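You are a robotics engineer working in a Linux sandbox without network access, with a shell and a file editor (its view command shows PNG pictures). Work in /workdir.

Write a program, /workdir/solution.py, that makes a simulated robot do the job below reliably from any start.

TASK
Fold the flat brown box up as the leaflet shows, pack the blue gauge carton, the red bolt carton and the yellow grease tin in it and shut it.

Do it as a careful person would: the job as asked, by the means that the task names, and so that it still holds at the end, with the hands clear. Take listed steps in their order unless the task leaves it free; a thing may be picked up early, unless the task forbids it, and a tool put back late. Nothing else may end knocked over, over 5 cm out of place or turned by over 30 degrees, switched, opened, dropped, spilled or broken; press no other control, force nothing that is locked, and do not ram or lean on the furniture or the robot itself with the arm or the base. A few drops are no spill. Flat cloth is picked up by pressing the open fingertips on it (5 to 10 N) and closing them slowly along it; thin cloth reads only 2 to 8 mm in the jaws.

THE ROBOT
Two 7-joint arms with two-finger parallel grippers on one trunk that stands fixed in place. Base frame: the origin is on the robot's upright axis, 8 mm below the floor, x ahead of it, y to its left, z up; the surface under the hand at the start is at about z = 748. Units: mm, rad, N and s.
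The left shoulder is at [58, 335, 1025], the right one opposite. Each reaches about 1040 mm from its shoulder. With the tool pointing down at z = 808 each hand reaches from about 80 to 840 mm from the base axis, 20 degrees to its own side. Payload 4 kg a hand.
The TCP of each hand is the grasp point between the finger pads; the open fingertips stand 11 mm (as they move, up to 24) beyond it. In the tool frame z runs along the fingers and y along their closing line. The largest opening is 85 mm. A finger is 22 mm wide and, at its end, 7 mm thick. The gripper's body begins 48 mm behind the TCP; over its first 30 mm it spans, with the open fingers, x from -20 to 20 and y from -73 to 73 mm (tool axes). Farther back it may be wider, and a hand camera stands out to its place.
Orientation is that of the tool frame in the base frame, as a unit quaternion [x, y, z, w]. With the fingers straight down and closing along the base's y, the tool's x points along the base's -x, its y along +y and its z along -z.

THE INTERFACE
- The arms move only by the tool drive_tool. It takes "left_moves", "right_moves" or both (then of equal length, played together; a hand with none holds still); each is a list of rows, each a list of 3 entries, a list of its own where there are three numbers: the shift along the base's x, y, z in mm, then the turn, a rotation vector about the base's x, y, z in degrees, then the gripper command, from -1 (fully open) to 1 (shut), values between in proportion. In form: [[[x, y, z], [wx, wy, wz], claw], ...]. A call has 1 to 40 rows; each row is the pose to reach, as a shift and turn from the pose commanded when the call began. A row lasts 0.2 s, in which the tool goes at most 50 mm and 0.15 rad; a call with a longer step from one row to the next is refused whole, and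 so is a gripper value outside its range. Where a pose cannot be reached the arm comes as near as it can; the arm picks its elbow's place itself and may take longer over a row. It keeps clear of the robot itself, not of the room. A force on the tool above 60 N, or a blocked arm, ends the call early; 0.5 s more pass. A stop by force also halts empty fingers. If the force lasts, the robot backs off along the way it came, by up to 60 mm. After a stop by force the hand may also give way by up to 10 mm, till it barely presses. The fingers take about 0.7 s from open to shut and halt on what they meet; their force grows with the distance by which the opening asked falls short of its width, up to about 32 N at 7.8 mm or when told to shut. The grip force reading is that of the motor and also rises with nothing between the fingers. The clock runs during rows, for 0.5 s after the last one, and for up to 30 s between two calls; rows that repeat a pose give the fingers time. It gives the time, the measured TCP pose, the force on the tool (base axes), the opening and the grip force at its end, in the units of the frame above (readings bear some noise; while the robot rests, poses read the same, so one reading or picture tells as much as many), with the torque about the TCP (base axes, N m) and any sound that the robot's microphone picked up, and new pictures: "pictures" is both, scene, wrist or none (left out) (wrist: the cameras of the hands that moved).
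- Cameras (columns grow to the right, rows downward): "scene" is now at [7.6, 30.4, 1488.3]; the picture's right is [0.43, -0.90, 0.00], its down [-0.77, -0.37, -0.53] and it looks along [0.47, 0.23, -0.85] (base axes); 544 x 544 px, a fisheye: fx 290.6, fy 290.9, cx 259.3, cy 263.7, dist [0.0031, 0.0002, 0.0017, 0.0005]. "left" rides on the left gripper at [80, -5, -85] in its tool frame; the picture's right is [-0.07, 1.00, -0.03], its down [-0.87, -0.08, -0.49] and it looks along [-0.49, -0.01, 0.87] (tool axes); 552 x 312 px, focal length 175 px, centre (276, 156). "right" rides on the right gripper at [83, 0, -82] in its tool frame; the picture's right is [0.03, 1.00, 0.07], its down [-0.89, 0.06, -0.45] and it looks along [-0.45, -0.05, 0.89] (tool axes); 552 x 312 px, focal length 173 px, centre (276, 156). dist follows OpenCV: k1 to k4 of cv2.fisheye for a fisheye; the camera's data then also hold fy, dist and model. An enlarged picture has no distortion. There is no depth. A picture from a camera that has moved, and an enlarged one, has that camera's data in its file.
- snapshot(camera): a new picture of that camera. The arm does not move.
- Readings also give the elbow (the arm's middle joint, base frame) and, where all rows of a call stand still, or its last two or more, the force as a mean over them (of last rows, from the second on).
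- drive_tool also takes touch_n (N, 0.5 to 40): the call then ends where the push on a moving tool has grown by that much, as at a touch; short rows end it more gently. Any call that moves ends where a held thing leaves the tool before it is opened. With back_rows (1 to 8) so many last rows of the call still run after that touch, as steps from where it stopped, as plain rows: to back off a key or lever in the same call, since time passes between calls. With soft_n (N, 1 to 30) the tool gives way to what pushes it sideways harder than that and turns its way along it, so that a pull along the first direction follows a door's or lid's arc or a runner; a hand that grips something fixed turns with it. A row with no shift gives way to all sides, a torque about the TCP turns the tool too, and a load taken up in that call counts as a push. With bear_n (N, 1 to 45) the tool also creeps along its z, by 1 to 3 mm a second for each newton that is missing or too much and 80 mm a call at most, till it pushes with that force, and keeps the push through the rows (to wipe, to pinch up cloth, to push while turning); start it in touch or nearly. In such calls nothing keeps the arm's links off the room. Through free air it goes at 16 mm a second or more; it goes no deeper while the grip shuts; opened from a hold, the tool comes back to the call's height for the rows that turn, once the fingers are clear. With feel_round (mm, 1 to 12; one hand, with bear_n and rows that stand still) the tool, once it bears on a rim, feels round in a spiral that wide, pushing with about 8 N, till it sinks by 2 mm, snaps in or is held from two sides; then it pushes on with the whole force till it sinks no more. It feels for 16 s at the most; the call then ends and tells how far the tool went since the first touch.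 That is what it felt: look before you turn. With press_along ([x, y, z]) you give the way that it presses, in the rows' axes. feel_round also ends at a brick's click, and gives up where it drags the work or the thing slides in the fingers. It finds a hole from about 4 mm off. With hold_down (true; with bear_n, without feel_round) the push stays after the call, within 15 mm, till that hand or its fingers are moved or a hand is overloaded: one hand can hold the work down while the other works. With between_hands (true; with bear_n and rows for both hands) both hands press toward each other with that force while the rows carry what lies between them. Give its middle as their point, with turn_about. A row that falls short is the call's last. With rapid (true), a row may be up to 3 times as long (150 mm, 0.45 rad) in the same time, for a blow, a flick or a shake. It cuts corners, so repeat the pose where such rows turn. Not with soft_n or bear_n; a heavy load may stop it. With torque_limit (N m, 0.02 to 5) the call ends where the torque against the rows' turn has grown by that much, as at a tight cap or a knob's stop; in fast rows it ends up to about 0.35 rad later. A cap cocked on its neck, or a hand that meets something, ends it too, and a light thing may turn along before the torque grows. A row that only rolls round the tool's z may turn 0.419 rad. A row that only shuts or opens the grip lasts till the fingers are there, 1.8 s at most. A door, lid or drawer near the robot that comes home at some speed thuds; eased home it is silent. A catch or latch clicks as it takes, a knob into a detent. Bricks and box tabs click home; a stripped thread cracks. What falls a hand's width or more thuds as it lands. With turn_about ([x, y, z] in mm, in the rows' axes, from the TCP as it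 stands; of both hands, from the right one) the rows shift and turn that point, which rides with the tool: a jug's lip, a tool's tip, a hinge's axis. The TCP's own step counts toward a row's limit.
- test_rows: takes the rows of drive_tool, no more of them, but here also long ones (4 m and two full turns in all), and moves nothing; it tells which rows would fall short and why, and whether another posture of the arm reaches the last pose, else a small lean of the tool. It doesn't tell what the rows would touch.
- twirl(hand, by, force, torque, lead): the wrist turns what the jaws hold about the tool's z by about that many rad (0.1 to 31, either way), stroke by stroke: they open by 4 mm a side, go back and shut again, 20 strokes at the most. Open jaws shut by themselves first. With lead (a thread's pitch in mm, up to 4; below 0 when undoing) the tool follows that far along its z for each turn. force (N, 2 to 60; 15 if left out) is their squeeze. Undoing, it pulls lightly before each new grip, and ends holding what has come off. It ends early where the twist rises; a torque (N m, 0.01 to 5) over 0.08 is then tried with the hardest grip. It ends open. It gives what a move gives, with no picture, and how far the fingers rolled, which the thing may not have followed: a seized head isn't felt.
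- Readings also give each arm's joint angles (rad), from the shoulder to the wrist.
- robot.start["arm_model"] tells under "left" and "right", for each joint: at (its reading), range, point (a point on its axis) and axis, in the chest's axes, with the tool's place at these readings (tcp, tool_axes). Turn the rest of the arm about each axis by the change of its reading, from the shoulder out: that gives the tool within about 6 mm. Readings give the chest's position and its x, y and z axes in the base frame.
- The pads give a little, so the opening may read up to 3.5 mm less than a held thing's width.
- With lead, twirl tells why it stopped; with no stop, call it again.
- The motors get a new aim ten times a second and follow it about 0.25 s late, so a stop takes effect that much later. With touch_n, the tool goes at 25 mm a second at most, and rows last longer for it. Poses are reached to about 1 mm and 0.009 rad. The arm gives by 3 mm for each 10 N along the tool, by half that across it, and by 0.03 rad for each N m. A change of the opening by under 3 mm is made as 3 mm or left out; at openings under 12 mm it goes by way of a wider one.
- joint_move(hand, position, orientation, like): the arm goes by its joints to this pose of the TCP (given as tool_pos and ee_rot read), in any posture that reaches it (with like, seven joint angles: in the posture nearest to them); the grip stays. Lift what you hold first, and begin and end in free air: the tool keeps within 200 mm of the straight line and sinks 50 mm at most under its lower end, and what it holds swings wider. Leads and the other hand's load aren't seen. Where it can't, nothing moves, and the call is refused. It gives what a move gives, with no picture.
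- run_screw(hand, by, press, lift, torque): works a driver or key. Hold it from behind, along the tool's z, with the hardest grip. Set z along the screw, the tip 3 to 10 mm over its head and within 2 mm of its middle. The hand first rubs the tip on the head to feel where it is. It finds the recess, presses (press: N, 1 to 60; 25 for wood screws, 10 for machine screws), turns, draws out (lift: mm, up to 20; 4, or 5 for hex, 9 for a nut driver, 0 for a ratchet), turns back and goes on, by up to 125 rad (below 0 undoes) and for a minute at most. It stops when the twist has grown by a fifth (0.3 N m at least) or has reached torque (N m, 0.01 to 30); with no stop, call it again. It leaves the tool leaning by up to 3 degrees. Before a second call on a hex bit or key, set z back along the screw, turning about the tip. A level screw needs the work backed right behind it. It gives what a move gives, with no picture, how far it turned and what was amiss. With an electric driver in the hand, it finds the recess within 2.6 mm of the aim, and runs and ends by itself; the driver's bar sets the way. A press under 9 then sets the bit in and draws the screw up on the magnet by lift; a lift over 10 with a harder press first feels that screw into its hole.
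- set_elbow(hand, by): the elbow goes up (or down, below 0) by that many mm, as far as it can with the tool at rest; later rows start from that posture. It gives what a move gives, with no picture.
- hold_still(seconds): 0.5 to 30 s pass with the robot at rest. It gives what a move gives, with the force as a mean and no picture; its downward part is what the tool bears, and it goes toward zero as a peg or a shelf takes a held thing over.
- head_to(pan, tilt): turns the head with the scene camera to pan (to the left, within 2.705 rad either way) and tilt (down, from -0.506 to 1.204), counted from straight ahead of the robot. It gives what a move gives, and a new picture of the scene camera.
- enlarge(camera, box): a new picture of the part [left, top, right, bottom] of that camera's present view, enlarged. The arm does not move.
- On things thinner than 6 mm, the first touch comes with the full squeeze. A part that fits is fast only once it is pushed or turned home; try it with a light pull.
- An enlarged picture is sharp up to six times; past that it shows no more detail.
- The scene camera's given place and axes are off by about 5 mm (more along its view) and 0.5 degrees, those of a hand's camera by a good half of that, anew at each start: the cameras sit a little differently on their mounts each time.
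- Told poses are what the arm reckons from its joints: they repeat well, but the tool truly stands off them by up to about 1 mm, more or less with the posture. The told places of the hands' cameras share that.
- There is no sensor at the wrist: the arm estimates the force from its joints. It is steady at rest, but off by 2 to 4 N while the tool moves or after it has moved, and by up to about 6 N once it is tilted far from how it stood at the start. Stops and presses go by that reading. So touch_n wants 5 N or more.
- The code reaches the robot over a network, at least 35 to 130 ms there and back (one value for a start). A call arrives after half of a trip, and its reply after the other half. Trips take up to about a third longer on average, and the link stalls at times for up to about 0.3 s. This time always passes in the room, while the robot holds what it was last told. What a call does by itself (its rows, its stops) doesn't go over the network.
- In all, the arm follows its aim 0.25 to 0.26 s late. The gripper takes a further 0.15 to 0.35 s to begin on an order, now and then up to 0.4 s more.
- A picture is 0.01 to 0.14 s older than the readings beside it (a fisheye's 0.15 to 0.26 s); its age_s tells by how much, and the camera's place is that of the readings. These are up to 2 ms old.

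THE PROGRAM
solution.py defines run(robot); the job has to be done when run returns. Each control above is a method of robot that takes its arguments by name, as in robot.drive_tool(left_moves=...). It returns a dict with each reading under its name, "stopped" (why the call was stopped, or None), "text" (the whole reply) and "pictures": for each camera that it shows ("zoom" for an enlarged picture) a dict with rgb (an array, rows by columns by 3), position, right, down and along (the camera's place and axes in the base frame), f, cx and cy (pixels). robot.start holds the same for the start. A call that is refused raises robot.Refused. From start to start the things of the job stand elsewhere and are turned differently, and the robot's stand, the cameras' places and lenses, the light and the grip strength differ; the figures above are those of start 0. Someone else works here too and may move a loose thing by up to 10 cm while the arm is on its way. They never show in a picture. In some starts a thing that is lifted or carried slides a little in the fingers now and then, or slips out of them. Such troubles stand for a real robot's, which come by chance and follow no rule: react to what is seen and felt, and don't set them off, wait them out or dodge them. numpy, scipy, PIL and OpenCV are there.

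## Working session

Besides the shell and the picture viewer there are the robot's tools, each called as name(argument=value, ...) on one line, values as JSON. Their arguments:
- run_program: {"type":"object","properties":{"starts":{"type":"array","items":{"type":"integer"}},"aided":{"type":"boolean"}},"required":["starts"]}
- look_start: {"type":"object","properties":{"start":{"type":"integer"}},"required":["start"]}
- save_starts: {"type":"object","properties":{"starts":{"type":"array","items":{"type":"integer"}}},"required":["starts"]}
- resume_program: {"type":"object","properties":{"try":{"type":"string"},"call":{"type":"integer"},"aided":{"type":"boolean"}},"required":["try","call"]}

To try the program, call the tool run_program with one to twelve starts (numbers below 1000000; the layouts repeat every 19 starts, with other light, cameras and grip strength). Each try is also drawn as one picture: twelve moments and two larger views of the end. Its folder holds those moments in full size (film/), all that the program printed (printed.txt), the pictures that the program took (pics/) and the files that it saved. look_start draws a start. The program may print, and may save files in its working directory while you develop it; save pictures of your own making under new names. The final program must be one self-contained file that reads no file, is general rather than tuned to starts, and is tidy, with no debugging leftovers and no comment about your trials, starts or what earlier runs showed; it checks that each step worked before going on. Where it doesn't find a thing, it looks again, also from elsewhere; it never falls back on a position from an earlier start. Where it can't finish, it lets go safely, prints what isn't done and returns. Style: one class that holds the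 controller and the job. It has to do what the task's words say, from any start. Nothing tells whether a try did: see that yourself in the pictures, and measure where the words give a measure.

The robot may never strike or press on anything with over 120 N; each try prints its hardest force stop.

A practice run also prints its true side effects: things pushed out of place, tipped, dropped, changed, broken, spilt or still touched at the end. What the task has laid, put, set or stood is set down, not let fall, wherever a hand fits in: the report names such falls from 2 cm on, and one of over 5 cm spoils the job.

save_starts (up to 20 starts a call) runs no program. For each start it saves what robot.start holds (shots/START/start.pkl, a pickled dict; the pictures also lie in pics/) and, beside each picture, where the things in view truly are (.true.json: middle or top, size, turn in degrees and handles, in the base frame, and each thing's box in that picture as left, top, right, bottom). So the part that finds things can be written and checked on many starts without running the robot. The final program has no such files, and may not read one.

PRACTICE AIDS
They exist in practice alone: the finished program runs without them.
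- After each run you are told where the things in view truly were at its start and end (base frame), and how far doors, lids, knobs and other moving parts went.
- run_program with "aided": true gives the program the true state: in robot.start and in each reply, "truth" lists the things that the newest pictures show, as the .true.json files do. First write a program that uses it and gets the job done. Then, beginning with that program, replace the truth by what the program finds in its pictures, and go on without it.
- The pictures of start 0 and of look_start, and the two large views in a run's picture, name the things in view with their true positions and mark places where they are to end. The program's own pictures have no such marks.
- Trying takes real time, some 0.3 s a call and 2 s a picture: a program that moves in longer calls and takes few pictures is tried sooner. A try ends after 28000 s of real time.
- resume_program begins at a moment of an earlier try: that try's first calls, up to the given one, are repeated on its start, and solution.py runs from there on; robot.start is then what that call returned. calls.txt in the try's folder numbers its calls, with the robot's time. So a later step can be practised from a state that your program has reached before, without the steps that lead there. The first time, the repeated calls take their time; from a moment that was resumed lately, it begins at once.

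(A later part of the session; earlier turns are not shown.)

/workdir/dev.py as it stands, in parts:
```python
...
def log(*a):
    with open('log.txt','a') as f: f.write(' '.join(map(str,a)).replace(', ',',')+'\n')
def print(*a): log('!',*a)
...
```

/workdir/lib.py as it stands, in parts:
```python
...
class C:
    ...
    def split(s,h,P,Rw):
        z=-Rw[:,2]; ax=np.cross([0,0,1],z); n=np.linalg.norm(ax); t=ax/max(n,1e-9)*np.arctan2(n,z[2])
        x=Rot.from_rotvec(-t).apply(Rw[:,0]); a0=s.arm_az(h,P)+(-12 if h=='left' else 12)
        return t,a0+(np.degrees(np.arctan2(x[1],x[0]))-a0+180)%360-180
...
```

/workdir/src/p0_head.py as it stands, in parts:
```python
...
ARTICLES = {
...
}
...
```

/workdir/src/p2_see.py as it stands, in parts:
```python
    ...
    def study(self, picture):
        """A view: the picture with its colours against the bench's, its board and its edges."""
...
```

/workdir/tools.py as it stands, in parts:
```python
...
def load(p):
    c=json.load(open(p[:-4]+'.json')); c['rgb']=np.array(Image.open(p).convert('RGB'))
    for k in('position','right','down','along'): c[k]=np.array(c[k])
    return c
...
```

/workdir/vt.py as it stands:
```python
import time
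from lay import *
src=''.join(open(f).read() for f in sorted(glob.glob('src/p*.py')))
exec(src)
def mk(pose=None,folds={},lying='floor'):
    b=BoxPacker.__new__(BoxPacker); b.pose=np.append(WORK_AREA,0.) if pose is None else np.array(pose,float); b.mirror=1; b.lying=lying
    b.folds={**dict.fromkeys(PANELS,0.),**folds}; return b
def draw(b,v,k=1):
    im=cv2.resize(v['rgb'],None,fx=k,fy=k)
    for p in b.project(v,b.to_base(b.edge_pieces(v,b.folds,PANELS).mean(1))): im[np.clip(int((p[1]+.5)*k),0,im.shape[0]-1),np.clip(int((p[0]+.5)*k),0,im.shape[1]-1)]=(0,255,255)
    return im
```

```bash
cd /workdir && grep -B4 -A4 "over the tray" runs/068_start38/log.txt | cut -c1-110; sed -n '/^# pack/,$p' runs/068_start54/log.txt | grep -v "fit \|jaws\|red \|yellow" | cut -c1-110 | head -30; grep -B12 "by its flap: not" runs/068_start52/log.txt | cut -c1-110; python3 - <<'EOF'
import glob,cv2,numpy as np
a=sorted(glob.glob('runs/068_start54/pics/*_right.png')+glob.glob('runs/068_start54/pics/*_left.png')); a=[p for p in a if int(p.split('/')[-1][:3])>200]; print([p[22:] for p in a])
cv2.imwrite('v.png',np.hstack([cv2.imread(p) for p in a[:2]]))
EOF
```

```text
  266 fly r [-32.1,14.4,66.1] F [-1,2,0] [0,0,2] w 47.2 3.0 box=[501,-54,750],-1,0  [71,61,57,72,-27,79,-111]
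  fit [500.0,-53.8,747.3,-0.1] 0.06
  fit [630.0,-167.3,747.3,-49.0] 0.08
* 267 track [129.0,-113.3,-1.2] -48.0
! bring it over the tray: not yet done
  268 fly r [-33.1,14.6,65.8] F [-1,0,2] [0,0,2] w 47.2 2.6   [30,76,55,20,-42,112,-150]
  fit [611.2,-147.6,747.3,-56.1] 0.07
  fit [500.7,-53.1,747.3,-1.2] 0.47
* 269 track [-0.3,0.9,-1.2] -0.2
! bring it over the tray: not yet done
  270 fly r [-32.6,15.2,65.5] F [2,3,1] [0,0,2] w 47.2 2.6   [72,62,58,72,-28,79,-110]
  fit [500.2,-53.3,747.3,-0.5] 0.08
  fit [618.5,-155.3,747.3,-39.9] 0.09
* 271 track [-0.8,0.7,-1.2] 0.5
# pack call 235 t 673.8
* 236 track [-1.7,-1.0,-0.4] -0.6
* 237 blue [-7.4,-2.4] [-2.1,-4.9] -0.4
* grip blue gauge carton ('right',[6.7,85.6,17.0,42.1])
  238 fly r [260.7,-104.6,155.9] F [-1,1,0] [-1,-1,0] w 85.2    [3,65,-30,26,10,85,69]
  239 pick_up r [259.1,-73.0,50.3] F [-3,-1,-1] [-1,-1,0] w 85.2    
* 240 blue None
! pack the blue gauge carton: the blue gauge carton is not where it was
  241 fly r [-49.2,-396.3,234.3] F [-1,1,0] [0,-1,1] w 85.2    [-17,8,-11,107,1,63,4]
* 242 track [-1.7,-1.0,-0.4] -0.6
* 243 blue [-7.4,-2.5] [-2.1,-4.9] -0.4
* grip blue gauge carton ('right',[7.7,85.6,17.0,42.1])
  244 fly r [261.2,-104.5,156.1] F [-3,2,-1] [-1,0,1] w 85.2    [3,65,-29,26,10,84,69]
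  245 pick_up r [259.6,-72.5,49.8] F [-2,-1,-1] [-1,0,0] w 85.2    
* 246 blue None
! pack the blue gauge carton: the blue gauge carton is not where it was
  247 fly r [-48.9,-396.1,234.9] F [-1,0,-1] [-1,0,0] w 85.2    [-17,8,-12,107,1,64,4]
* 248 track [-1.7,-1.0,-0.4] -0.6
* 249 blue [-7.4,-2.5] [-2.1,-4.9] -0.4
* grip blue gauge carton ('right',[9.7,355.6,10.0,69.9])
  250 fly r [240.6,-73.6,159.2] F [-2,0,-2] [0,0,0] w 85.2    [18,56,-10,39,13,75,-30]
  251 pick_up r [259.5,-72.6,50.1] F [-3,0,1] [0,0,0] w 85.2    
* 252 blue [-0.5,-2.6] [-1.9,-5.2] -0.5
  253 pick_up r [266.7,-72.2,34.4] F [-1,-1,2] [0,0,0] w 85.2    
  254 pick_up r [266.5,-72.0,7.3] F [-3,-1,0] [0,0,0] w 85.2    
  269 pack_article r [267.5,-72.1,27.3] F [1,-1,-3] [0,0,0] w 72.5 1.0   
! TXT 270 fly right hand out of reach,approached as far as the arm can: row 9 (row 9: joint 4 at its end (1 is
  270 fly r [149.3,92.4,29.2] F [-2,0,-1] [0,0,0] w 72.5 0.6   [39,83,4,2,5,94,-90]
! TXT 271 fly right hand out of reach,approached as far as the arm can: row 1 (row 1: joint 4 at its end (1 is
  271 fly r [146.3,94.9,28.7] F [-2,0,-2] [0,0,0] w 72.5 0.9   [39,83,4,1,5,94,-91]
  166 pry l [-0.7,254.9,2.8] F [-1,-2,-1] [-5,-1,35] w 85.1   STOP 
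  167 pry l [0.1,251.6,2.0] F [0,-2,-1] [-5,-1,35] w 85.1   STOP 
  168 pry l [1.2,243.0,23.1] F [0,11,-1] [-3,-6,37] w 85.6  Lid=6 Fl=7 box=[536,-2,739],-2,0  
  169 pry l [1.4,258.3,11.7] F [0,-2,-1] [-2,-5,36] w 85.1  Lid=0 Fl=1 box=[536,-1,739],-2,0  
  170 pry l [1.7,257.9,5.4] F [0,-2,0] [-2,-5,36] w 85.1    
  171 pry l [1.5,257.7,2.4] F [2,-1,0] [-2,-5,36] w 85.1   STOP 
  172 pry l [-0.2,251.4,2.2] F [1,-2,-3] [-2,-5,36] w 85.1   STOP 
  173 pry l [0.9,239.5,33.0] F [0,15,2] [-2,-9,37] w 85.6  Lid=8 Fl=12 box=[537,-3,739],-2,0  
  174 pry l [-0.3,256.0,17.2] F [1,-4,0] [-2,-6,35] w 85.1  Lid=0 Fl=1 box=[537,-2,739],-2,0  
  175 push_over l [-0.2,278.1,13.4] F [-1,-2,-2] [-1,-5,35] w 24.9  box=[538,-1,739],-2,0  
  176 push_over l [0.3,253.7,22.1] F [-1,0,0] [-1,-5,34] w 24.9    
  177 pinch l [0.4,263.5,16.5] F [-2,-2,1] [-1,-5,35] w 0.0    
! take the lid by its flap: not yet done
['283_right.png', '289_right.png', '296_right.png', '328_left.png', '362_right.png', '394_right.png']
```

View /workdir/v.png

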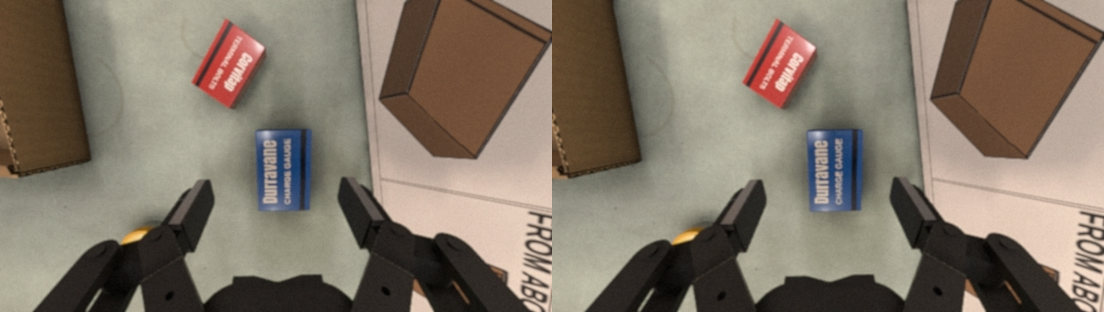

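```bash
cd /workdir && cat > t7.py <<'EOF'
from vt import *
import re
M=[];W=[]
for f in glob.glob('runs/06[0678]_*/log.txt'):
    L=open(f).read().split('\n')
    for i,l in enumerate(L):
        if re.match(r'\* \d+ track',l):
            a,b=[(eval(x.split()[1]),float(x.split()[2])) for x in L[i-2:i]]; M.append(a[1])
            if np.abs(np.subtract(a[0],b[0])).max()>10: W.append((b[1],a[1]))
print(len(M),np.sort(M)[:25],sorted(W)[-8:],sorted(W,key=lambda w:w[0]/w[1])[-6:])
b=mk([502,19,749.5,-7]); v=b.study(load('runs/068_start54/pics/283_right.png'))
w,t,_=ARTICLES['blue gauge carton']; c=v['tone'][...,:2]@np.float32(w)
ims=[np.clip(c*255,0,255),(c>t)*255,(v['tone'][...,2]>-2.2)*255]
Image.fromarray(np.uint8(np.hstack([i[100:240,220:350] for i in ims]))).resize((780,280)).save('v.png')
EOF
python3 t7.py
```

```text
933 [0.06 0.07 0.08 0.09 0.25 0.25 0.25 0.25 0.25 0.25 0.25 0.25 0.25 0.25
 0.26 0.26 0.26 0.26 0.26 0.26 0.26 0.26 0.26 0.26 0.26] [(0.05, 0.09), (0.07, 0.27), (0.08, 0.06), (0.09, 0.08), (0.14, 0.3), (0.14, 0.32), (0.47, 0.07)] [(0.14, 0.32), (0.14, 0.3), (0.05, 0.09), (0.09, 0.08), (0.08, 0.06), (0.47, 0.07)]
```

View /workdir/v.png

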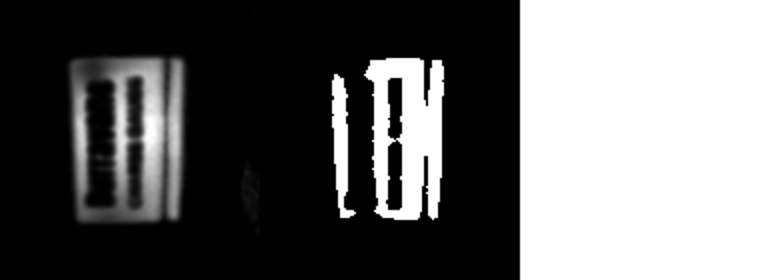

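```bash
cd /workdir && cat src/p0_head.py src/p1_move.py src/p2_see.py
```

```text
"""Fold the flat mailer box as its leaflet shows, pack the three articles and shut it.

Motions are planned in the box frame: the origin lies on the bench under the middle of the
box's floor, X points across the box away from the robot, Y toward the lid and Z up.
Lengths are in mm, angles in degrees.
"""
import re
from contextlib import suppress
from itertools import product

import cv2
import numpy as np
from scipy.spatial.distance import cdist
from scipy.spatial.transform import Rotation

# The blank: board thickness, places of the creases and heights of the panels.
BOARD = 3.0
SIDE_X, WING_X, EAR_Y, END_Y = 81.3, 77.2, 68.2, 71.6
WALL, RIM, INNER, LID, FLAP, WING = 47.1, 6.8, 44.5, 132.8, 37.5, 37.8
LID_Y = END_Y + WALL
FLAP_Y = LID_Y + LID
INNER_Y = -(END_Y + WALL + RIM)
SIDES = {"far": 1, "near": -1}
ENDS = {"back": 1, "front": -1}


def strip(half0, y0, half1, y1):
    return np.array([(-half0, y0), (half0, y0), (half1, y1), (-half1, y1)])


# Each panel: its parent, and its outline on the flat blank, beginning with its crease.
PANELS = {
    "floor": (None, strip(SIDE_X, -END_Y, SIDE_X, END_Y)),
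    "front wall": ("floor", strip(82, -END_Y, 82, -LID_Y)),
    "wall top": ("front wall", strip(78.5, -LID_Y, 78.5, INNER_Y)),
    "inner wall": ("wall top", strip(78.5, INNER_Y, 76, INNER_Y - INNER)),
    "back wall": ("floor", strip(81, END_Y, 81, LID_Y)),
    "lid": ("back wall", strip(WING_X, LID_Y, WING_X, FLAP_Y)),
    "flap": ("lid", strip(72, FLAP_Y, 60, FLAP_Y + FLAP)),
}
for _side, _sign in SIDES.items():
    for _name, _parent, _outline in (
        ("side", "floor", [(SIDE_X, -EAR_Y), (SIDE_X, EAR_Y), (128.3, EAR_Y), (128.3, -EAR_Y)]),
        ("front ear", f"{_side} side", [(84, -EAR_Y), (126, -EAR_Y), (126, -108), (116, -127), (84, -127)]),
        ("back ear", f"{_side} side", [(84, EAR_Y), (126, EAR_Y), (126, 103), (116, 122), (84, 122)]),
        ("wing", "lid", [(WING_X, 244), (WING_X, 125), (89, 130), (99, 140), (115, 167), (115, 229)]),
    ):
        PANELS[f"{_side} {_name}"] = (_parent, np.array(_outline) * (_sign, 1))

# Each article: the direction in which its colour stands out from the bench, as weights of
# log(R/G) and log(G/B), how far it does so at least, and its rough length and width.
ARTICLES = {
    "blue gauge carton": ((-0.6, -0.8), 0.30, (67, 42)),
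    "red bolt carton": ((1.0, -0.5), 0.45, (53, 34)),
    "yellow grease tin": ((-0.5, 1.0), 0.50, (42, 41)),
}
ARTICLE_HEIGHT = 20.0
# Where each goes in the tray (X, Y), and the hand's azimuth there.
SLOTS = {"blue gauge carton": (-32, 14, -90), "red bolt carton": (35, 26, 0), "yellow grease tin": (32, -25, -90)}

SHOULDERS = {"left": np.array([58.0, 335.0, 1025.0]), "right": np.array([58.0, -335.0, 1025.0])}
UPPER_ARM, FOREARM, HAND = 420.0, 315.0, 320.0
REST_POSTURE = [0.0, 0.15, 0.0, 1.9, 0.0, 1.1, 0.0]  # elbow up, wrist unwound (rad)
WORK_AREA = np.array([520.0, 0.0, 745.0])  # roughly the middle of the bench within reach


def polar(radius, angle):
    return radius * np.array([np.cos(np.radians(angle)), np.sin(np.radians(angle))])


def heading(vector):
    return np.degrees(np.arctan2(vector[1], vector[0]))


def wrap(angle, period=360):
    return (angle + period / 2) % period - period / 2


def turn(angle, axis=(0, 0, 1)):
    return cv2.Rodrigues(np.radians(angle) * np.array(axis, float))[0]


def attitude(azimuth, lean=0.0, toward=0.0):
    """Fingers down, the hand's camera at the azimuth, the wrist leaning toward another one."""
    return turn(lean, (*polar(1, toward + 90), 0)) @ turn(azimuth) @ np.diag([1.0, -1.0, -1.0])


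def tip_length(opening):
    """How far the fingertips stand beyond the TCP; they swing out as the jaws close."""
    return 57.15 * np.sqrt(1 - (opening / 114.3 - 0.094) ** 2) - 32.4


class BoxPacker:
    """Controller and job. A step that cannot be done raises RuntimeError."""

    def __init__(self, robot):
        self.robot = robot
        self.reading = robot.start
        self.aim = {hand: self.measured(hand) for hand in SHOULDERS}
        self.opening = {hand: min(self.reading[f"{hand}_gripper_width"], 85) for hand in SHOULDERS}
        self.sounds = []
        self.holder = None  # the hand that is holding the box down
        self.load = None  # the hand that carries an article, and the height at which it took it
        self.scene = None  # the scene camera's whole picture
        self.scene_error = (np.eye(3), np.zeros(3))  # turn and shift that set that camera right
        self.hand_error = {hand: np.zeros(3) for hand in SHOULDERS}  # hand cameras' shifts, tool axes

        self.pose = np.append(WORK_AREA, 0.0)  # the box frame's origin and yaw
        self.mirror = 1.0
        self.folds = dict.fromkeys(PANELS, 0.0)
        self.lying = "floor"  # the panel that lies on the bench
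        self.lid_hand, self.front_hand = "left", "right"
        self.gripped, self.packed = [], []
        self.failed_grips = {key: [] for key in product(ARTICLES, SHOULDERS)}  # their azimuths

    # ------------------------------------------------------------------ moving
    # A waypoint is (point midway between the fingertips, attitude, opening), in the box frame.

    def call(self, control, **arguments):
        reply = getattr(self.robot, control)(**arguments)
        if "left_tool_pos" in reply:
            self.reading = reply
        for heard in re.findall(r"heard: (.*)", reply["text"]):
            self.sounds += re.findall(r"\w+", heard)
        return reply

    def measured(self, hand):
        return np.array(self.reading[f"{hand}_tool_pos"]), Rotation.from_quat(self.reading[f"{hand}_ee_rot"]).as_matrix()

    def tool_pose(self, waypoint):
        point, rotation, opening = waypoint
        rotation = self.axes() @ rotation @ np.diag([1, self.mirror, 1])
        return self.to_base(point) - rotation[:, 2] * tip_length(opening), rotation

    def waypoint(self, pose, opening):
        position, rotation = pose
        point = self.to_box(position + rotation[:, 2] * tip_length(opening))
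        return point, self.axes().T @ rotation @ np.diag([1, self.mirror, 1]), opening

    def here(self, hand, shift=(0, 0, 0), opening=None):
        """The waypoint last commanded, shifted or with another opening."""
        point, rotation, present = self.waypoint(self.aim[hand], self.opening[hand])
        return point + shift, rotation, present if opening is None else opening

    def tip(self, hand):
        """Where the fingertips really are."""
        return self.waypoint(self.measured(hand), self.opening[hand])[0]

    def rows(self, ways, speed):
        """The hands' ways cut into steps of one row each, so that they pass their waypoints together."""
        rows = {hand: [self.here(hand)] for hand in ways}
        for goals in zip(*ways.values()):
            legs = [(own, *own[-1], goal[0] - own[-1][0], Rotation.from_matrix(goal[1] @ own[-1][1].T).as_rotvec(), goal[2])
                    for own, goal in zip(rows.values(), goals)]
            count = 1 + int(max(max(np.linalg.norm(shift) / min(0.2 * speed, 34), np.linalg.norm(swing) / 0.14)
                                for *_, shift, swing, _ in legs))
            for own, point, rotation, opening, shift, swing, final in legs:
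                own += [(point + part * shift, Rotation.from_rotvec(part * swing).as_matrix() @ rotation,
                         opening + part * (final - opening)) for part in np.arange(1, count + 1) / count]
        return {hand: own[1:] for hand, own in rows.items()}

    def drive(self, ways, speed, **options):
        """Moves one or both hands through waypoints; tells whether an asked-for touch ended it."""
        rows = self.rows(ways, speed)
        for _ in range(10):
            if not all(rows.values()):
                break
            moves, last = {}, {}
            for hand, own in rows.items():
                poses = [self.tool_pose(row) for row in own[:40]]
                position, rotation = self.aim[hand]
                moves[f"{hand}_moves"] = [
                    [(p - position).tolist(), Rotation.from_matrix(r @ rotation.T).as_rotvec(degrees=True).tolist(),
                     float(np.clip(1 - row[2] / 42.5, -1, 1))] for (p, r), row in zip(poses, own)]
                last[hand] = poses[-1]
            reply = self.call("drive_tool", **moves, **options)
            stop, stop_row = reply["stopped"], re.search(r"stopped in row (\d+)", reply["text"])
            done = int(stop_row[1]) if stop_row else 40
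            for hand, own in rows.items():
                adrift = "bear_n" in options or "out of reach" in reply["text"]
                self.aim[hand] = self.measured(hand) if adrift else last[hand]
                self.opening[hand] = own[:done][-1][2]
                del own[:done]
            if stop:
                self.aim = {hand: self.measured(hand) for hand in SHOULDERS}
            if stop and "as much as was asked" in stop:
                return True
            if stop and "left the tool" not in stop:
                raise RuntimeError(f"the arm was stopped: {stop}")
            if stop and self.load:
                self.load = None
                raise RuntimeError("it slipped out of the fingers")
            if stop:
                rows = self.rows(rows, 1.2 * speed)
        return False

    def move(self, hand, way, speed=120, **options):
        return self.drive({hand: way}, speed, **options)

    def touch(self, hand, way, force=6):
        return self.move(hand, way, 8, touch_n=force)

    def wait(self, seconds):
        self.call("hold_still", seconds=seconds)

    def fly(self, hand, goal, height=110):
        """Up, across at a safe height and down; the wrist turns the way round that its joint allows."""
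        def lean_and_twist(pose, likely):
            up = -pose[1][:, 2]
            axis = np.cross((0, 0, 1), up)
            lean = axis / max(np.linalg.norm(axis), 1e-9) * np.arccos(min(up[2], 1))
            likely += heading(pose[0] - SHOULDERS[hand])
            return np.append(lean, likely + wrap(heading(Rotation.from_rotvec(-lean).apply(pose[1][:, 0])) - likely))

        wound = np.degrees(self.reading[f"{hand}_joint angles"][6]) * (-1 if hand == "left" else 1)
        first, final = lean_and_twist(self.aim[hand], wound), lean_and_twist(self.tool_pose(goal), 0)
        start, rotation, opening = self.here(hand)
        start, end = (np.append(point[:2], max(point[2], height)) for point in (start, goal[0]))
        count = int(abs(final[3] - first[3]) / 7.5 + np.linalg.norm(final[:3] - first[:3]) / 0.2) + 2
        way = [(start, rotation, opening)]
        for point, state in zip(np.linspace(start, end, count)[1:], np.linspace(first, final, count)[1:]):
            rotation = Rotation.from_rotvec(state[:3]).as_matrix() @ attitude(state[3])
            way.append((point, self.waypoint((point, rotation), 0)[1], goal[2]))
        self.move(hand, way + [goal], 170)
        if np.linalg.norm(self.tip(hand) - goal[0]) > 1.5:
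            self.aim[hand] = self.measured(hand)
            self.move(hand, [goal], 50)
        if np.linalg.norm(self.tip(hand) - goal[0]) > 6:
            raise RuntimeError(f"the {hand} hand did not get to its place")

    def park(self, hand):
        """Takes a hand up and to its own side, out of the scene camera's view."""
        if hand == self.holder:
            self.release_hold()
        elif self.opening[hand] < self.reading[f"{hand}_gripper_width"] - 1.5:
            self.move(hand, [self.here(hand, opening=min(self.reading[f"{hand}_gripper_width"] + 15, 85))] * 4)
        spot = np.array([400, 1.1 * SHOULDERS[hand][1], self.pose[2] + 245])
        if np.linalg.norm(self.aim[hand][0] - spot) > 30:
            self.fly(hand, self.waypoint((spot, attitude(0)), self.opening[hand]), 190)
        if np.abs(np.subtract(self.reading[f"{hand}_joint angles"], REST_POSTURE)).max() > 0.7:
            with suppress(self.robot.Refused):
                self.call("joint_move", hand=hand, position=spot.tolist(), orientation=[1, 0, 0, 0], like=REST_POSTURE)
            self.aim[hand] = self.measured(hand)

    def park_both(self):
        if self.load:
            self.set_down(*self.load)
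        for hand in sorted(SHOULDERS, key=lambda hand: hand == self.holder):
            self.park(hand)

    def hold(self, hand, y, rotation, height=110):
        """Holds the box down with shut fingertips on its middle line, until released."""
        if self.holder:
            self.release_hold()
        self.fly(hand, ((0, y, 60), rotation, 0), height)
        if self.move(hand, [((0, y, 13), rotation, 0)], 25, touch_n=10):
            raise RuntimeError("something is in the way of the holding hand")
        self.holder = hand
        self.bear_down()

    def hold_loose(self, hand, y, rotation):
        """The same for a box that lies loose, and may have been moved while the hand was on its way."""
        def placed():
            self.track()
            return np.linalg.norm(self.tip(hand)[:2] - (0, y)) < 12

        self.ensure("hold the box down", lambda _: self.hold(hand, y, rotation), placed)

    def bear_down(self):
        self.move(self.holder, [self.here(self.holder)] * 8, bear_n=35, hold_down=True, press_along=[0, 0, -1])

    def release_hold(self):
        hand, self.holder = self.holder, None
        self.move(hand, [self.here(hand, (0, 0, 30))], 50)
        self.aim[hand] = self.measured(hand)

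    # ------------------------------------------------------------------ pictures

    @staticmethod
    def project(view, points):
        """Array column and row at which a picture shows points of the base frame."""
        offset = points - view["position"]
        x, y, z = (offset @ np.array(view[axis]) for axis in ("right", "down", "along"))
        if view.get("model") == "fisheye":
            radius = np.maximum(np.hypot(x, y), 1e-9)
            angle = np.arctan2(radius, z)
            scale = angle * np.polyval([*view["dist"][::-1], 1], angle ** 2) / radius
        else:
            scale = 1 / np.maximum(z, 1.0)
        return np.stack([view["cx"] + view["f"] * x * scale, view["cy"] + view["f"] * y * scale], -1) - 0.5

    def sample(self, view, layer, points):
        """Values of one of a view's layers at points of the base frame."""
        pixels = self.project(view, points).astype(np.float32)
        if pixels.ndim == 2:
            return cv2.remap(layer, pixels[None], None, cv2.INTER_LINEAR)[0]
        return cv2.remap(layer, pixels, None, cv2.INTER_LINEAR)

    @staticmethod
    def plane(middle, half, step):
        """A level grid of points; its rows run along the base's x, its columns along y."""
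        x, y = np.mgrid[-half[0]:half[0] + step / 2:step, -half[1]:half[1] + step / 2:step]
        return np.stack([x, y, np.zeros_like(x)], -1) + middle

    def study(self, picture):
        """A view: the picture with its colours against the bench's, its board and its edges."""
        view = dict(picture, position=np.array(picture["position"], float))
        red, green, blue = cv2.split(np.log(cv2.GaussianBlur(np.float32(picture["rgb"]), (0, 0), 0.7) + 6))
        tone = cv2.merge([red - green, green - blue, green])
        pale = cv2.resize(tone, None, fx=0.125, fy=0.125, interpolation=cv2.INTER_AREA).reshape(-1, 3)
        pale = pale[(pale[:, 2] > np.percentile(pale[:, 2], 85) - 0.5) & (np.abs(pale[:, 1] - 0.14) < 0.3)]
        if len(pale):  # the bench is the least red of the pale things in view
            tone -= np.median(pale[pale[:, 0] <= np.percentile(pale[:, 0], 35)], 0)
        view["tone"] = tone
        warmth = tone[..., 0] + tone[..., 1]
        view["board"] = np.clip((warmth - 0.1) / 0.16, 0, 1) * (tone[..., 0] < 0.5) * (tone[..., 1] < 0.55)
        view["bench"] = np.float32((warmth < 0.14) & (np.abs(tone[..., 0] - tone[..., 1]) < 0.09) & (tone[..., 2] > -0.6))
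        close = cv2.dilate(view["board"], np.ones((7, 7)))
        tensor = 0
        for layer in (green, warmth):
            gx, gy = (cv2.Sobel(layer, -1, *order, scale=1 / 8) for order in ((1, 0), (0, 1)))
            tensor = tensor + cv2.merge([gx * gx, 2 * gx * gy, gy * gy])
        tensor *= (close / (tensor[..., 0] + tensor[..., 2] + 0.06 ** 2))[..., None]
        view["edges"] = {blur: cv2.GaussianBlur(tensor, (0, 0), blur) for blur in (4, 1.3)}
        return view

    def look(self, point=None, half=85):
        """An enlarged view from the scene camera round a point of the base frame, or of the box."""
        point = self.to_base((0, 55, 20)) if point is None else point
        u, v = np.clip(self.project(self.scene, point), half, self.scene["rgb"].shape[0] - half)
        box = [int(edge) for edge in (u - half, v - half, u + half, v + half)]
        picture = self.call("enlarge", camera="scene", box=box)["pictures"]["zoom"]
        rotation, shift = self.scene_error
        data = {key: rotation @ picture[key] for key in ("position", "right", "down", "along")}
        return self.study({**picture, **data, "position": data["position"] + shift})

    def look_from(self, hand):
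        picture = self.call("snapshot", camera=hand)["pictures"][hand]
        return self.study({**picture, "position": picture["position"] + self.measured(hand)[1] @ self.hand_error[hand]})

    # ------------------------------------------------------------------ seeing the box

    def axes(self, yaw=None):
        """The box frame's axes; it is left-handed where the lid lies to the robot's right."""
        return turn(self.pose[3] if yaw is None else yaw) @ np.diag([self.mirror, 1.0, 1.0])

    def to_base(self, points, pose=None):
        pose = self.pose if pose is None else pose
        return np.asarray(points, float) @ self.axes(pose[3]).T + pose[:3]

    def to_box(self, points):
        return (points - self.pose[:3]) @ self.axes()

    def panels(self, folds):
        """Outlines of the panels' middle planes in the box frame, at the given fold angles."""
        frames = {None: np.eye(4)}
        for name, (parent, outline) in PANELS.items():
            crease = outline[1] - outline[0]
            axis = np.append(crease / np.linalg.norm(crease), 0)
            axis *= np.sign(np.cross(axis, np.append(outline[2] - outline[1], 0))[2])
            hinge = np.eye(4)
            hinge[:3, :3] = turn(folds[name], axis)
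            hinge[:3, 3] = (np.eye(3) - hinge[:3, :3]) @ np.append(outline[0], BOARD / 2)
            frames[name] = frames[parent] @ hinge
        level = np.linalg.inv(frames[self.lying])
        return {name: np.array([(x, y, BOARD / 2, 1) for x, y in outline]) @ (level @ frames[name])[:3].T
                for name, (_, outline) in PANELS.items()}

    def unhidden(self, view, panels, points):
        """Which points of the box frame no panel hides from the camera."""
        rays = self.to_box(view["position"]) - points
        rays /= np.linalg.norm(rays, axis=1, keepdims=True)
        seen = np.ones(len(points), bool)
        for corners in panels.values():
            along = corners[1] - corners[0]
            normal = np.cross(along, corners[2] - corners[1])
            frame = np.array([v / np.linalg.norm(v) for v in (along, np.cross(normal, along), normal)])
            start, step, flat = (points - corners[0]) @ frame.T, rays @ frame.T, (corners - corners[0]) @ frame.T
            distance = -start[:, 2] / (step[:, 2] + 1e-9)
            hit = (start + distance[:, None] * step)[:, :2]
            seen &= ~((distance > BOARD) & (hit > flat.min(0)[:2]).all(1) & (hit < flat.max(0)[:2]).all(1))
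        return seen

    def edge_pieces(self, view, folds, names):
        """Both ends of short pieces of the named panels' edges that the camera can see."""
        panels, pieces = self.panels(folds), []
        for name in names:
            for a, b in zip(panels[name][1:], np.roll(panels[name], -1, 0)[1:]):
                line = np.linspace(a, b, int(np.linalg.norm(b - a) / 4) + 2)
                pieces.append(np.stack([line[:-1], line[1:]], 1))
        pieces = np.concatenate(pieces)
        return pieces[self.unhidden(view, panels, pieces.mean(1))]

    def edge_support(self, view, pieces, pose, blur=1.3):
        """For each piece, from 0 to 1, how clearly the picture has an edge along it."""
        if not len(pieces):
            return np.zeros(0)
        ends = self.to_base(pieces, pose)
        dx, dy = np.diff(self.project(view, ends), axis=1)[:, 0].T
        across = np.stack([dy * dy, -dx * dy, dx * dx], 1) / (dx * dx + dy * dy + 0.3)[:, None]
        return (self.sample(view, view["edges"][blur], ends.mean(1)) * across).sum(1)

    def fit_pose(self, view, pose, free=(0, 1, 3)):
        """The pose near the given one whose edges match the view best, and how well they do."""
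        pieces = self.edge_pieces(view, self.folds, PANELS)
        sight = pose[:3] - view["position"]
        steps = np.array([(1, 0, 0, 0), (0, 1, 0, 0), (*(sight / 250), 0), (0, 0, 0, 0.3)])[list(free)]
        moves = (np.indices([3] * len(free)).reshape(len(free), -1).T - 1) @ steps
        for blur, size in ((4, 4), (4, 1.5), (1.3, 1), (1.3, 0.25)):
            for _ in range(12):
                scores = [self.edge_support(view, pieces, pose + size * move, blur).mean() for move in moves]
                if max(scores) <= scores[len(moves) // 2]:
                    break
                pose = pose + size * moves[np.argmax(scores)]
        return pose, max(scores)

    def search_box(self, view, middle, reach, yaws):
        """Poses within reach of the middle at which the box's silhouette fits the board's colour."""
        step, half, found = 4, 340, []
        board = self.sample(view, view["board"], self.plane(middle, np.add(reach, half), step))
        eye = view["position"] - middle
        outlines = self.panels(self.folds).values()
        for yaw in yaws:
            shape = np.zeros((2 * half // step + 1,) * 2, np.float32)
            for corners in outlines:
                corners = corners @ self.axes(yaw).T
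                corners = eye + (corners - eye) * (eye[2] / (eye[2] - corners[:, 2:]))
                cv2.fillConvexPoly(shape, np.int32((corners[:, 1::-1] + half) / step + 0.5), 1)
            inside = cv2.erode(shape, np.ones((3, 3)))
            outside = cv2.dilate(shape, np.ones((9, 9))) - shape
            score = cv2.matchTemplate(board, inside / inside.sum() - outside / outside.sum(), cv2.TM_CCORR)
            shift = np.array(np.unravel_index(score.argmax(), score.shape)) * step - reach
            found.append((score.max(), np.array([*(middle + (*shift, 0)), yaw])))
        return [pose for _, pose in sorted(found, key=lambda entry: -entry[0])]

    def track(self):
        """Looks where the box is now, in case it slid or was moved, and returns the view."""
        view = self.look()
        rival = self.search_box(view, self.pose[:3], (120, 120), self.pose[3] + np.arange(-40, 41, 4))[0]
        (pose, match), (other, other_match) = self.fit_pose(view, self.pose), self.fit_pose(view, rival)
        self.pose = other if other_match > 1.1 * match else pose
        return view

    def lies_still(self, slack=4):
        before = self.pose.copy()
        self.track()
        return np.abs(self.pose - before).max() < slack

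    def agreement(self, view, folds):
        """How much of the view's edges and board the box explains at these fold angles."""
        pieces = self.edge_pieces(view, folds, PANELS)
        pixel_size = np.linalg.norm(self.pose[:3] - view["position"]) / view["f"]
        places = self.project(view, self.to_base(pieces.mean(1))) * pixel_size
        crowding = np.clip(1 - cdist(places, places) / 6, 0, None).sum(1) / 6
        edges = ((self.edge_support(view, pieces, self.pose) - 0.12) / crowding).sum()
        shape = np.zeros(view["board"].shape, np.uint8)
        for corners in self.panels(folds).values():
            cv2.fillConvexPoly(shape, np.int32(self.project(view, self.to_base(corners)) + 0.5), 1)
        return edges + 0.04 * pixel_size ** 2 * (view["board"][shape > 0] - view["bench"][shape > 0]).sum()

    def fit_fold(self, view, *names):
        """Measures the named panels' fold angles, keeps them and returns the first."""
        def best(choices):
            return max(({**self.folds, **dict(zip(names, angles))} for angles in product(*choices)),
                       key=lambda folds: self.agreement(view, folds))

        step = len(names)
        rough = best([range(0, 113, 4 * step)] * len(names))
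        self.folds = best([range(max(rough[name] - 3 * step, 0), rough[name] + 4 * step, step) for name in names])
        return self.folds[names[0]]

    # ------------------------------------------------------------------ seeing the bench

    def find_article(self, view, name, level=0.0):
        """Middle (base frame), length, width and heading of an article that stands at that level."""
        weights, threshold, size = ARTICLES[name]
        colour = view["tone"][..., :2] @ np.float32(weights) * (view["tone"][..., 2] > -2.2)
        mask = cv2.morphologyEx(np.uint8(colour > threshold), cv2.MORPH_OPEN, np.ones((2, 2)))
        gap = 2 * int(5 * view["f"] / np.linalg.norm(self.pose[:3] - view["position"])) + 1
        mask = cv2.morphologyEx(mask, cv2.MORPH_CLOSE, np.ones((gap, gap)))
        lowest = 14 if name.endswith("tin") else 2  # only the tin's lid is coloured
        found = []
        for contour in cv2.findContours(mask, cv2.RETR_EXTERNAL, cv2.CHAIN_APPROX_SIMPLE)[0]:
            if cv2.contourArea(contour) < 60 or contour.min() < 2 or (contour >= np.flip(mask.shape) - 2).any():
                continue
            pixels = (cv2.convexHull(contour)[:, 0] - (view["cx"], view["cy"])) / view["f"]
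            rays = pixels @ np.array([view["right"], view["down"]]) + view["along"]
            top, foot = (np.float32(view["position"] + rays / rays[:, 2:] * (z - view["position"][2]))[:, :2].copy()
                         for z in self.pose[2] + level + np.array([ARTICLE_HEIGHT, lowest]))
            area, footprint = cv2.intersectConvexConvex(top, foot)
            if area > 0.45 * size[0] * size[1]:
                middle, sides, angle = cv2.minAreaRect(footprint)
                misfit = np.abs(np.log(np.sort(sides)[::-1] / size)).max()
                if name.endswith("tin"):
                    sides = [max(sides) + 3] * 2
                found.append((misfit, {"middle": np.array([*middle, self.pose[2] + level]), "length": max(sides),
                                       "width": min(sides), "heading": angle + 90 * (sides[1] > sides[0])}))
        misfit, article = min(found, key=lambda entry: entry[0], default=(1, None))
        return article if misfit < 0.25 else None

    def choose_place(self, view):
        """The pose for the flat blank that suits the arms and leaves the fingers room round it."""
        step, half = 4, np.array([440, 600])
        grid = self.plane((*WORK_AREA[:2], self.pose[2]), half, step)
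        tone = cv2.medianBlur(self.sample(view, view["tone"], grid), 3)
        count, patches = cv2.connectedComponents(np.uint8(self.sample(view, view["bench"], grid) > 0.6), connectivity=4)
        brightness = np.bincount(patches.ravel(), tone[..., 2].ravel(), count) / np.bincount(patches.ravel(), None, count)
        bare = np.uint8((brightness > -0.3)[patches] & (patches > 0))  # the room's floor is darker
        for corners in self.panels(self.folds).values():
            cv2.fillConvexPoly(bare, np.int32((self.to_base(corners) - grid[0, 0])[:, 1::-1] / step + 0.5), 1)
        bare = cv2.morphologyEx(bare, cv2.MORPH_CLOSE, np.ones((9, 9)))  # bridges painted lines
        things = np.uint8(np.any([tone[..., :2] @ weights > limit for weights, limit, _ in ARTICLES.values()], 0))
        things = cv2.morphologyEx(things, cv2.MORPH_CLOSE, np.ones((3, 3)))
        things = cv2.morphologyEx(things, cv2.MORPH_OPEN, cv2.getStructuringElement(cv2.MORPH_ELLIPSE, (9, 9)))
        crowded = np.clip(1 - cv2.distanceTransform(1 - things, cv2.DIST_L2, 3) * step / 25, 0, 1)
        unsupported = np.clip(1 - cv2.distanceTransform(bare, cv2.DIST_L2, 3) * step / 25, 0, 1)
        unsupported *= np.where(tone[..., 0] + tone[..., 1] > 0.25, 0.3, 1)  # wood beside the bench

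        blank = np.concatenate([np.linspace(outline, np.roll(outline, 1, 0), 3, endpoint=False).reshape(-1, 2)
                                for _, outline in PANELS.values()])
        fingertips = [(0, -185), (0, 300)] + [(s * x, y) for s in (1, -1) for x, y in ((143, 25), (130, 205))]
        fingers = [(1.05 * x + dx, 1.02 * y + dy) for x, y in fingertips for dx, dy in product((-4, 4), (-12, 8))]
        hands = [(0, y) for y in (-210, -235, -255, 325, 345)]
        x, y = np.mgrid[380:600:8, -160:161:8].reshape(2, -1)
        square = self.pose[3] - wrap(self.pose[3], 180)
        options = []
        for slant in range(-16, 17, 4):
            def placed(points):
                return np.array(points) @ self.axes(square + slant)[:2, :2].T + np.stack([x, y], 1)[:, None]

            def under(layer, points):
                cells = np.clip(np.int32((placed(points) - grid[0, 0, :2]) / step + 0.5), 0, np.array(layer.shape) - 1)
                return layer[cells[..., 0], cells[..., 1]]

            stretch = np.linalg.norm(placed([(-113, 205), (126, 30)]) - SHOULDERS[self.lid_hand][:2], axis=2)
            cost = (4 * under(crowded, blank).max(1) + 8 * under(crowded, fingers).max(1) + 2 * under(crowded, hands).sum(1)
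                    + 10 * under(unsupported, blank).mean(1) + 2 * under(unsupported, fingertips).sum(1)
                    + np.abs(stretch - np.clip(stretch, 255, 705)).sum(1) / 8
                    + ((x - 450) / 110) ** 2 + ((y + 10 * self.mirror) / 130) ** 2 + (slant / 18) ** 2)
            options.append((cost.min(), x[cost.argmin()], y[cost.argmin()], self.pose[2], square + slant))
        return np.array(min(options)[1:])
```

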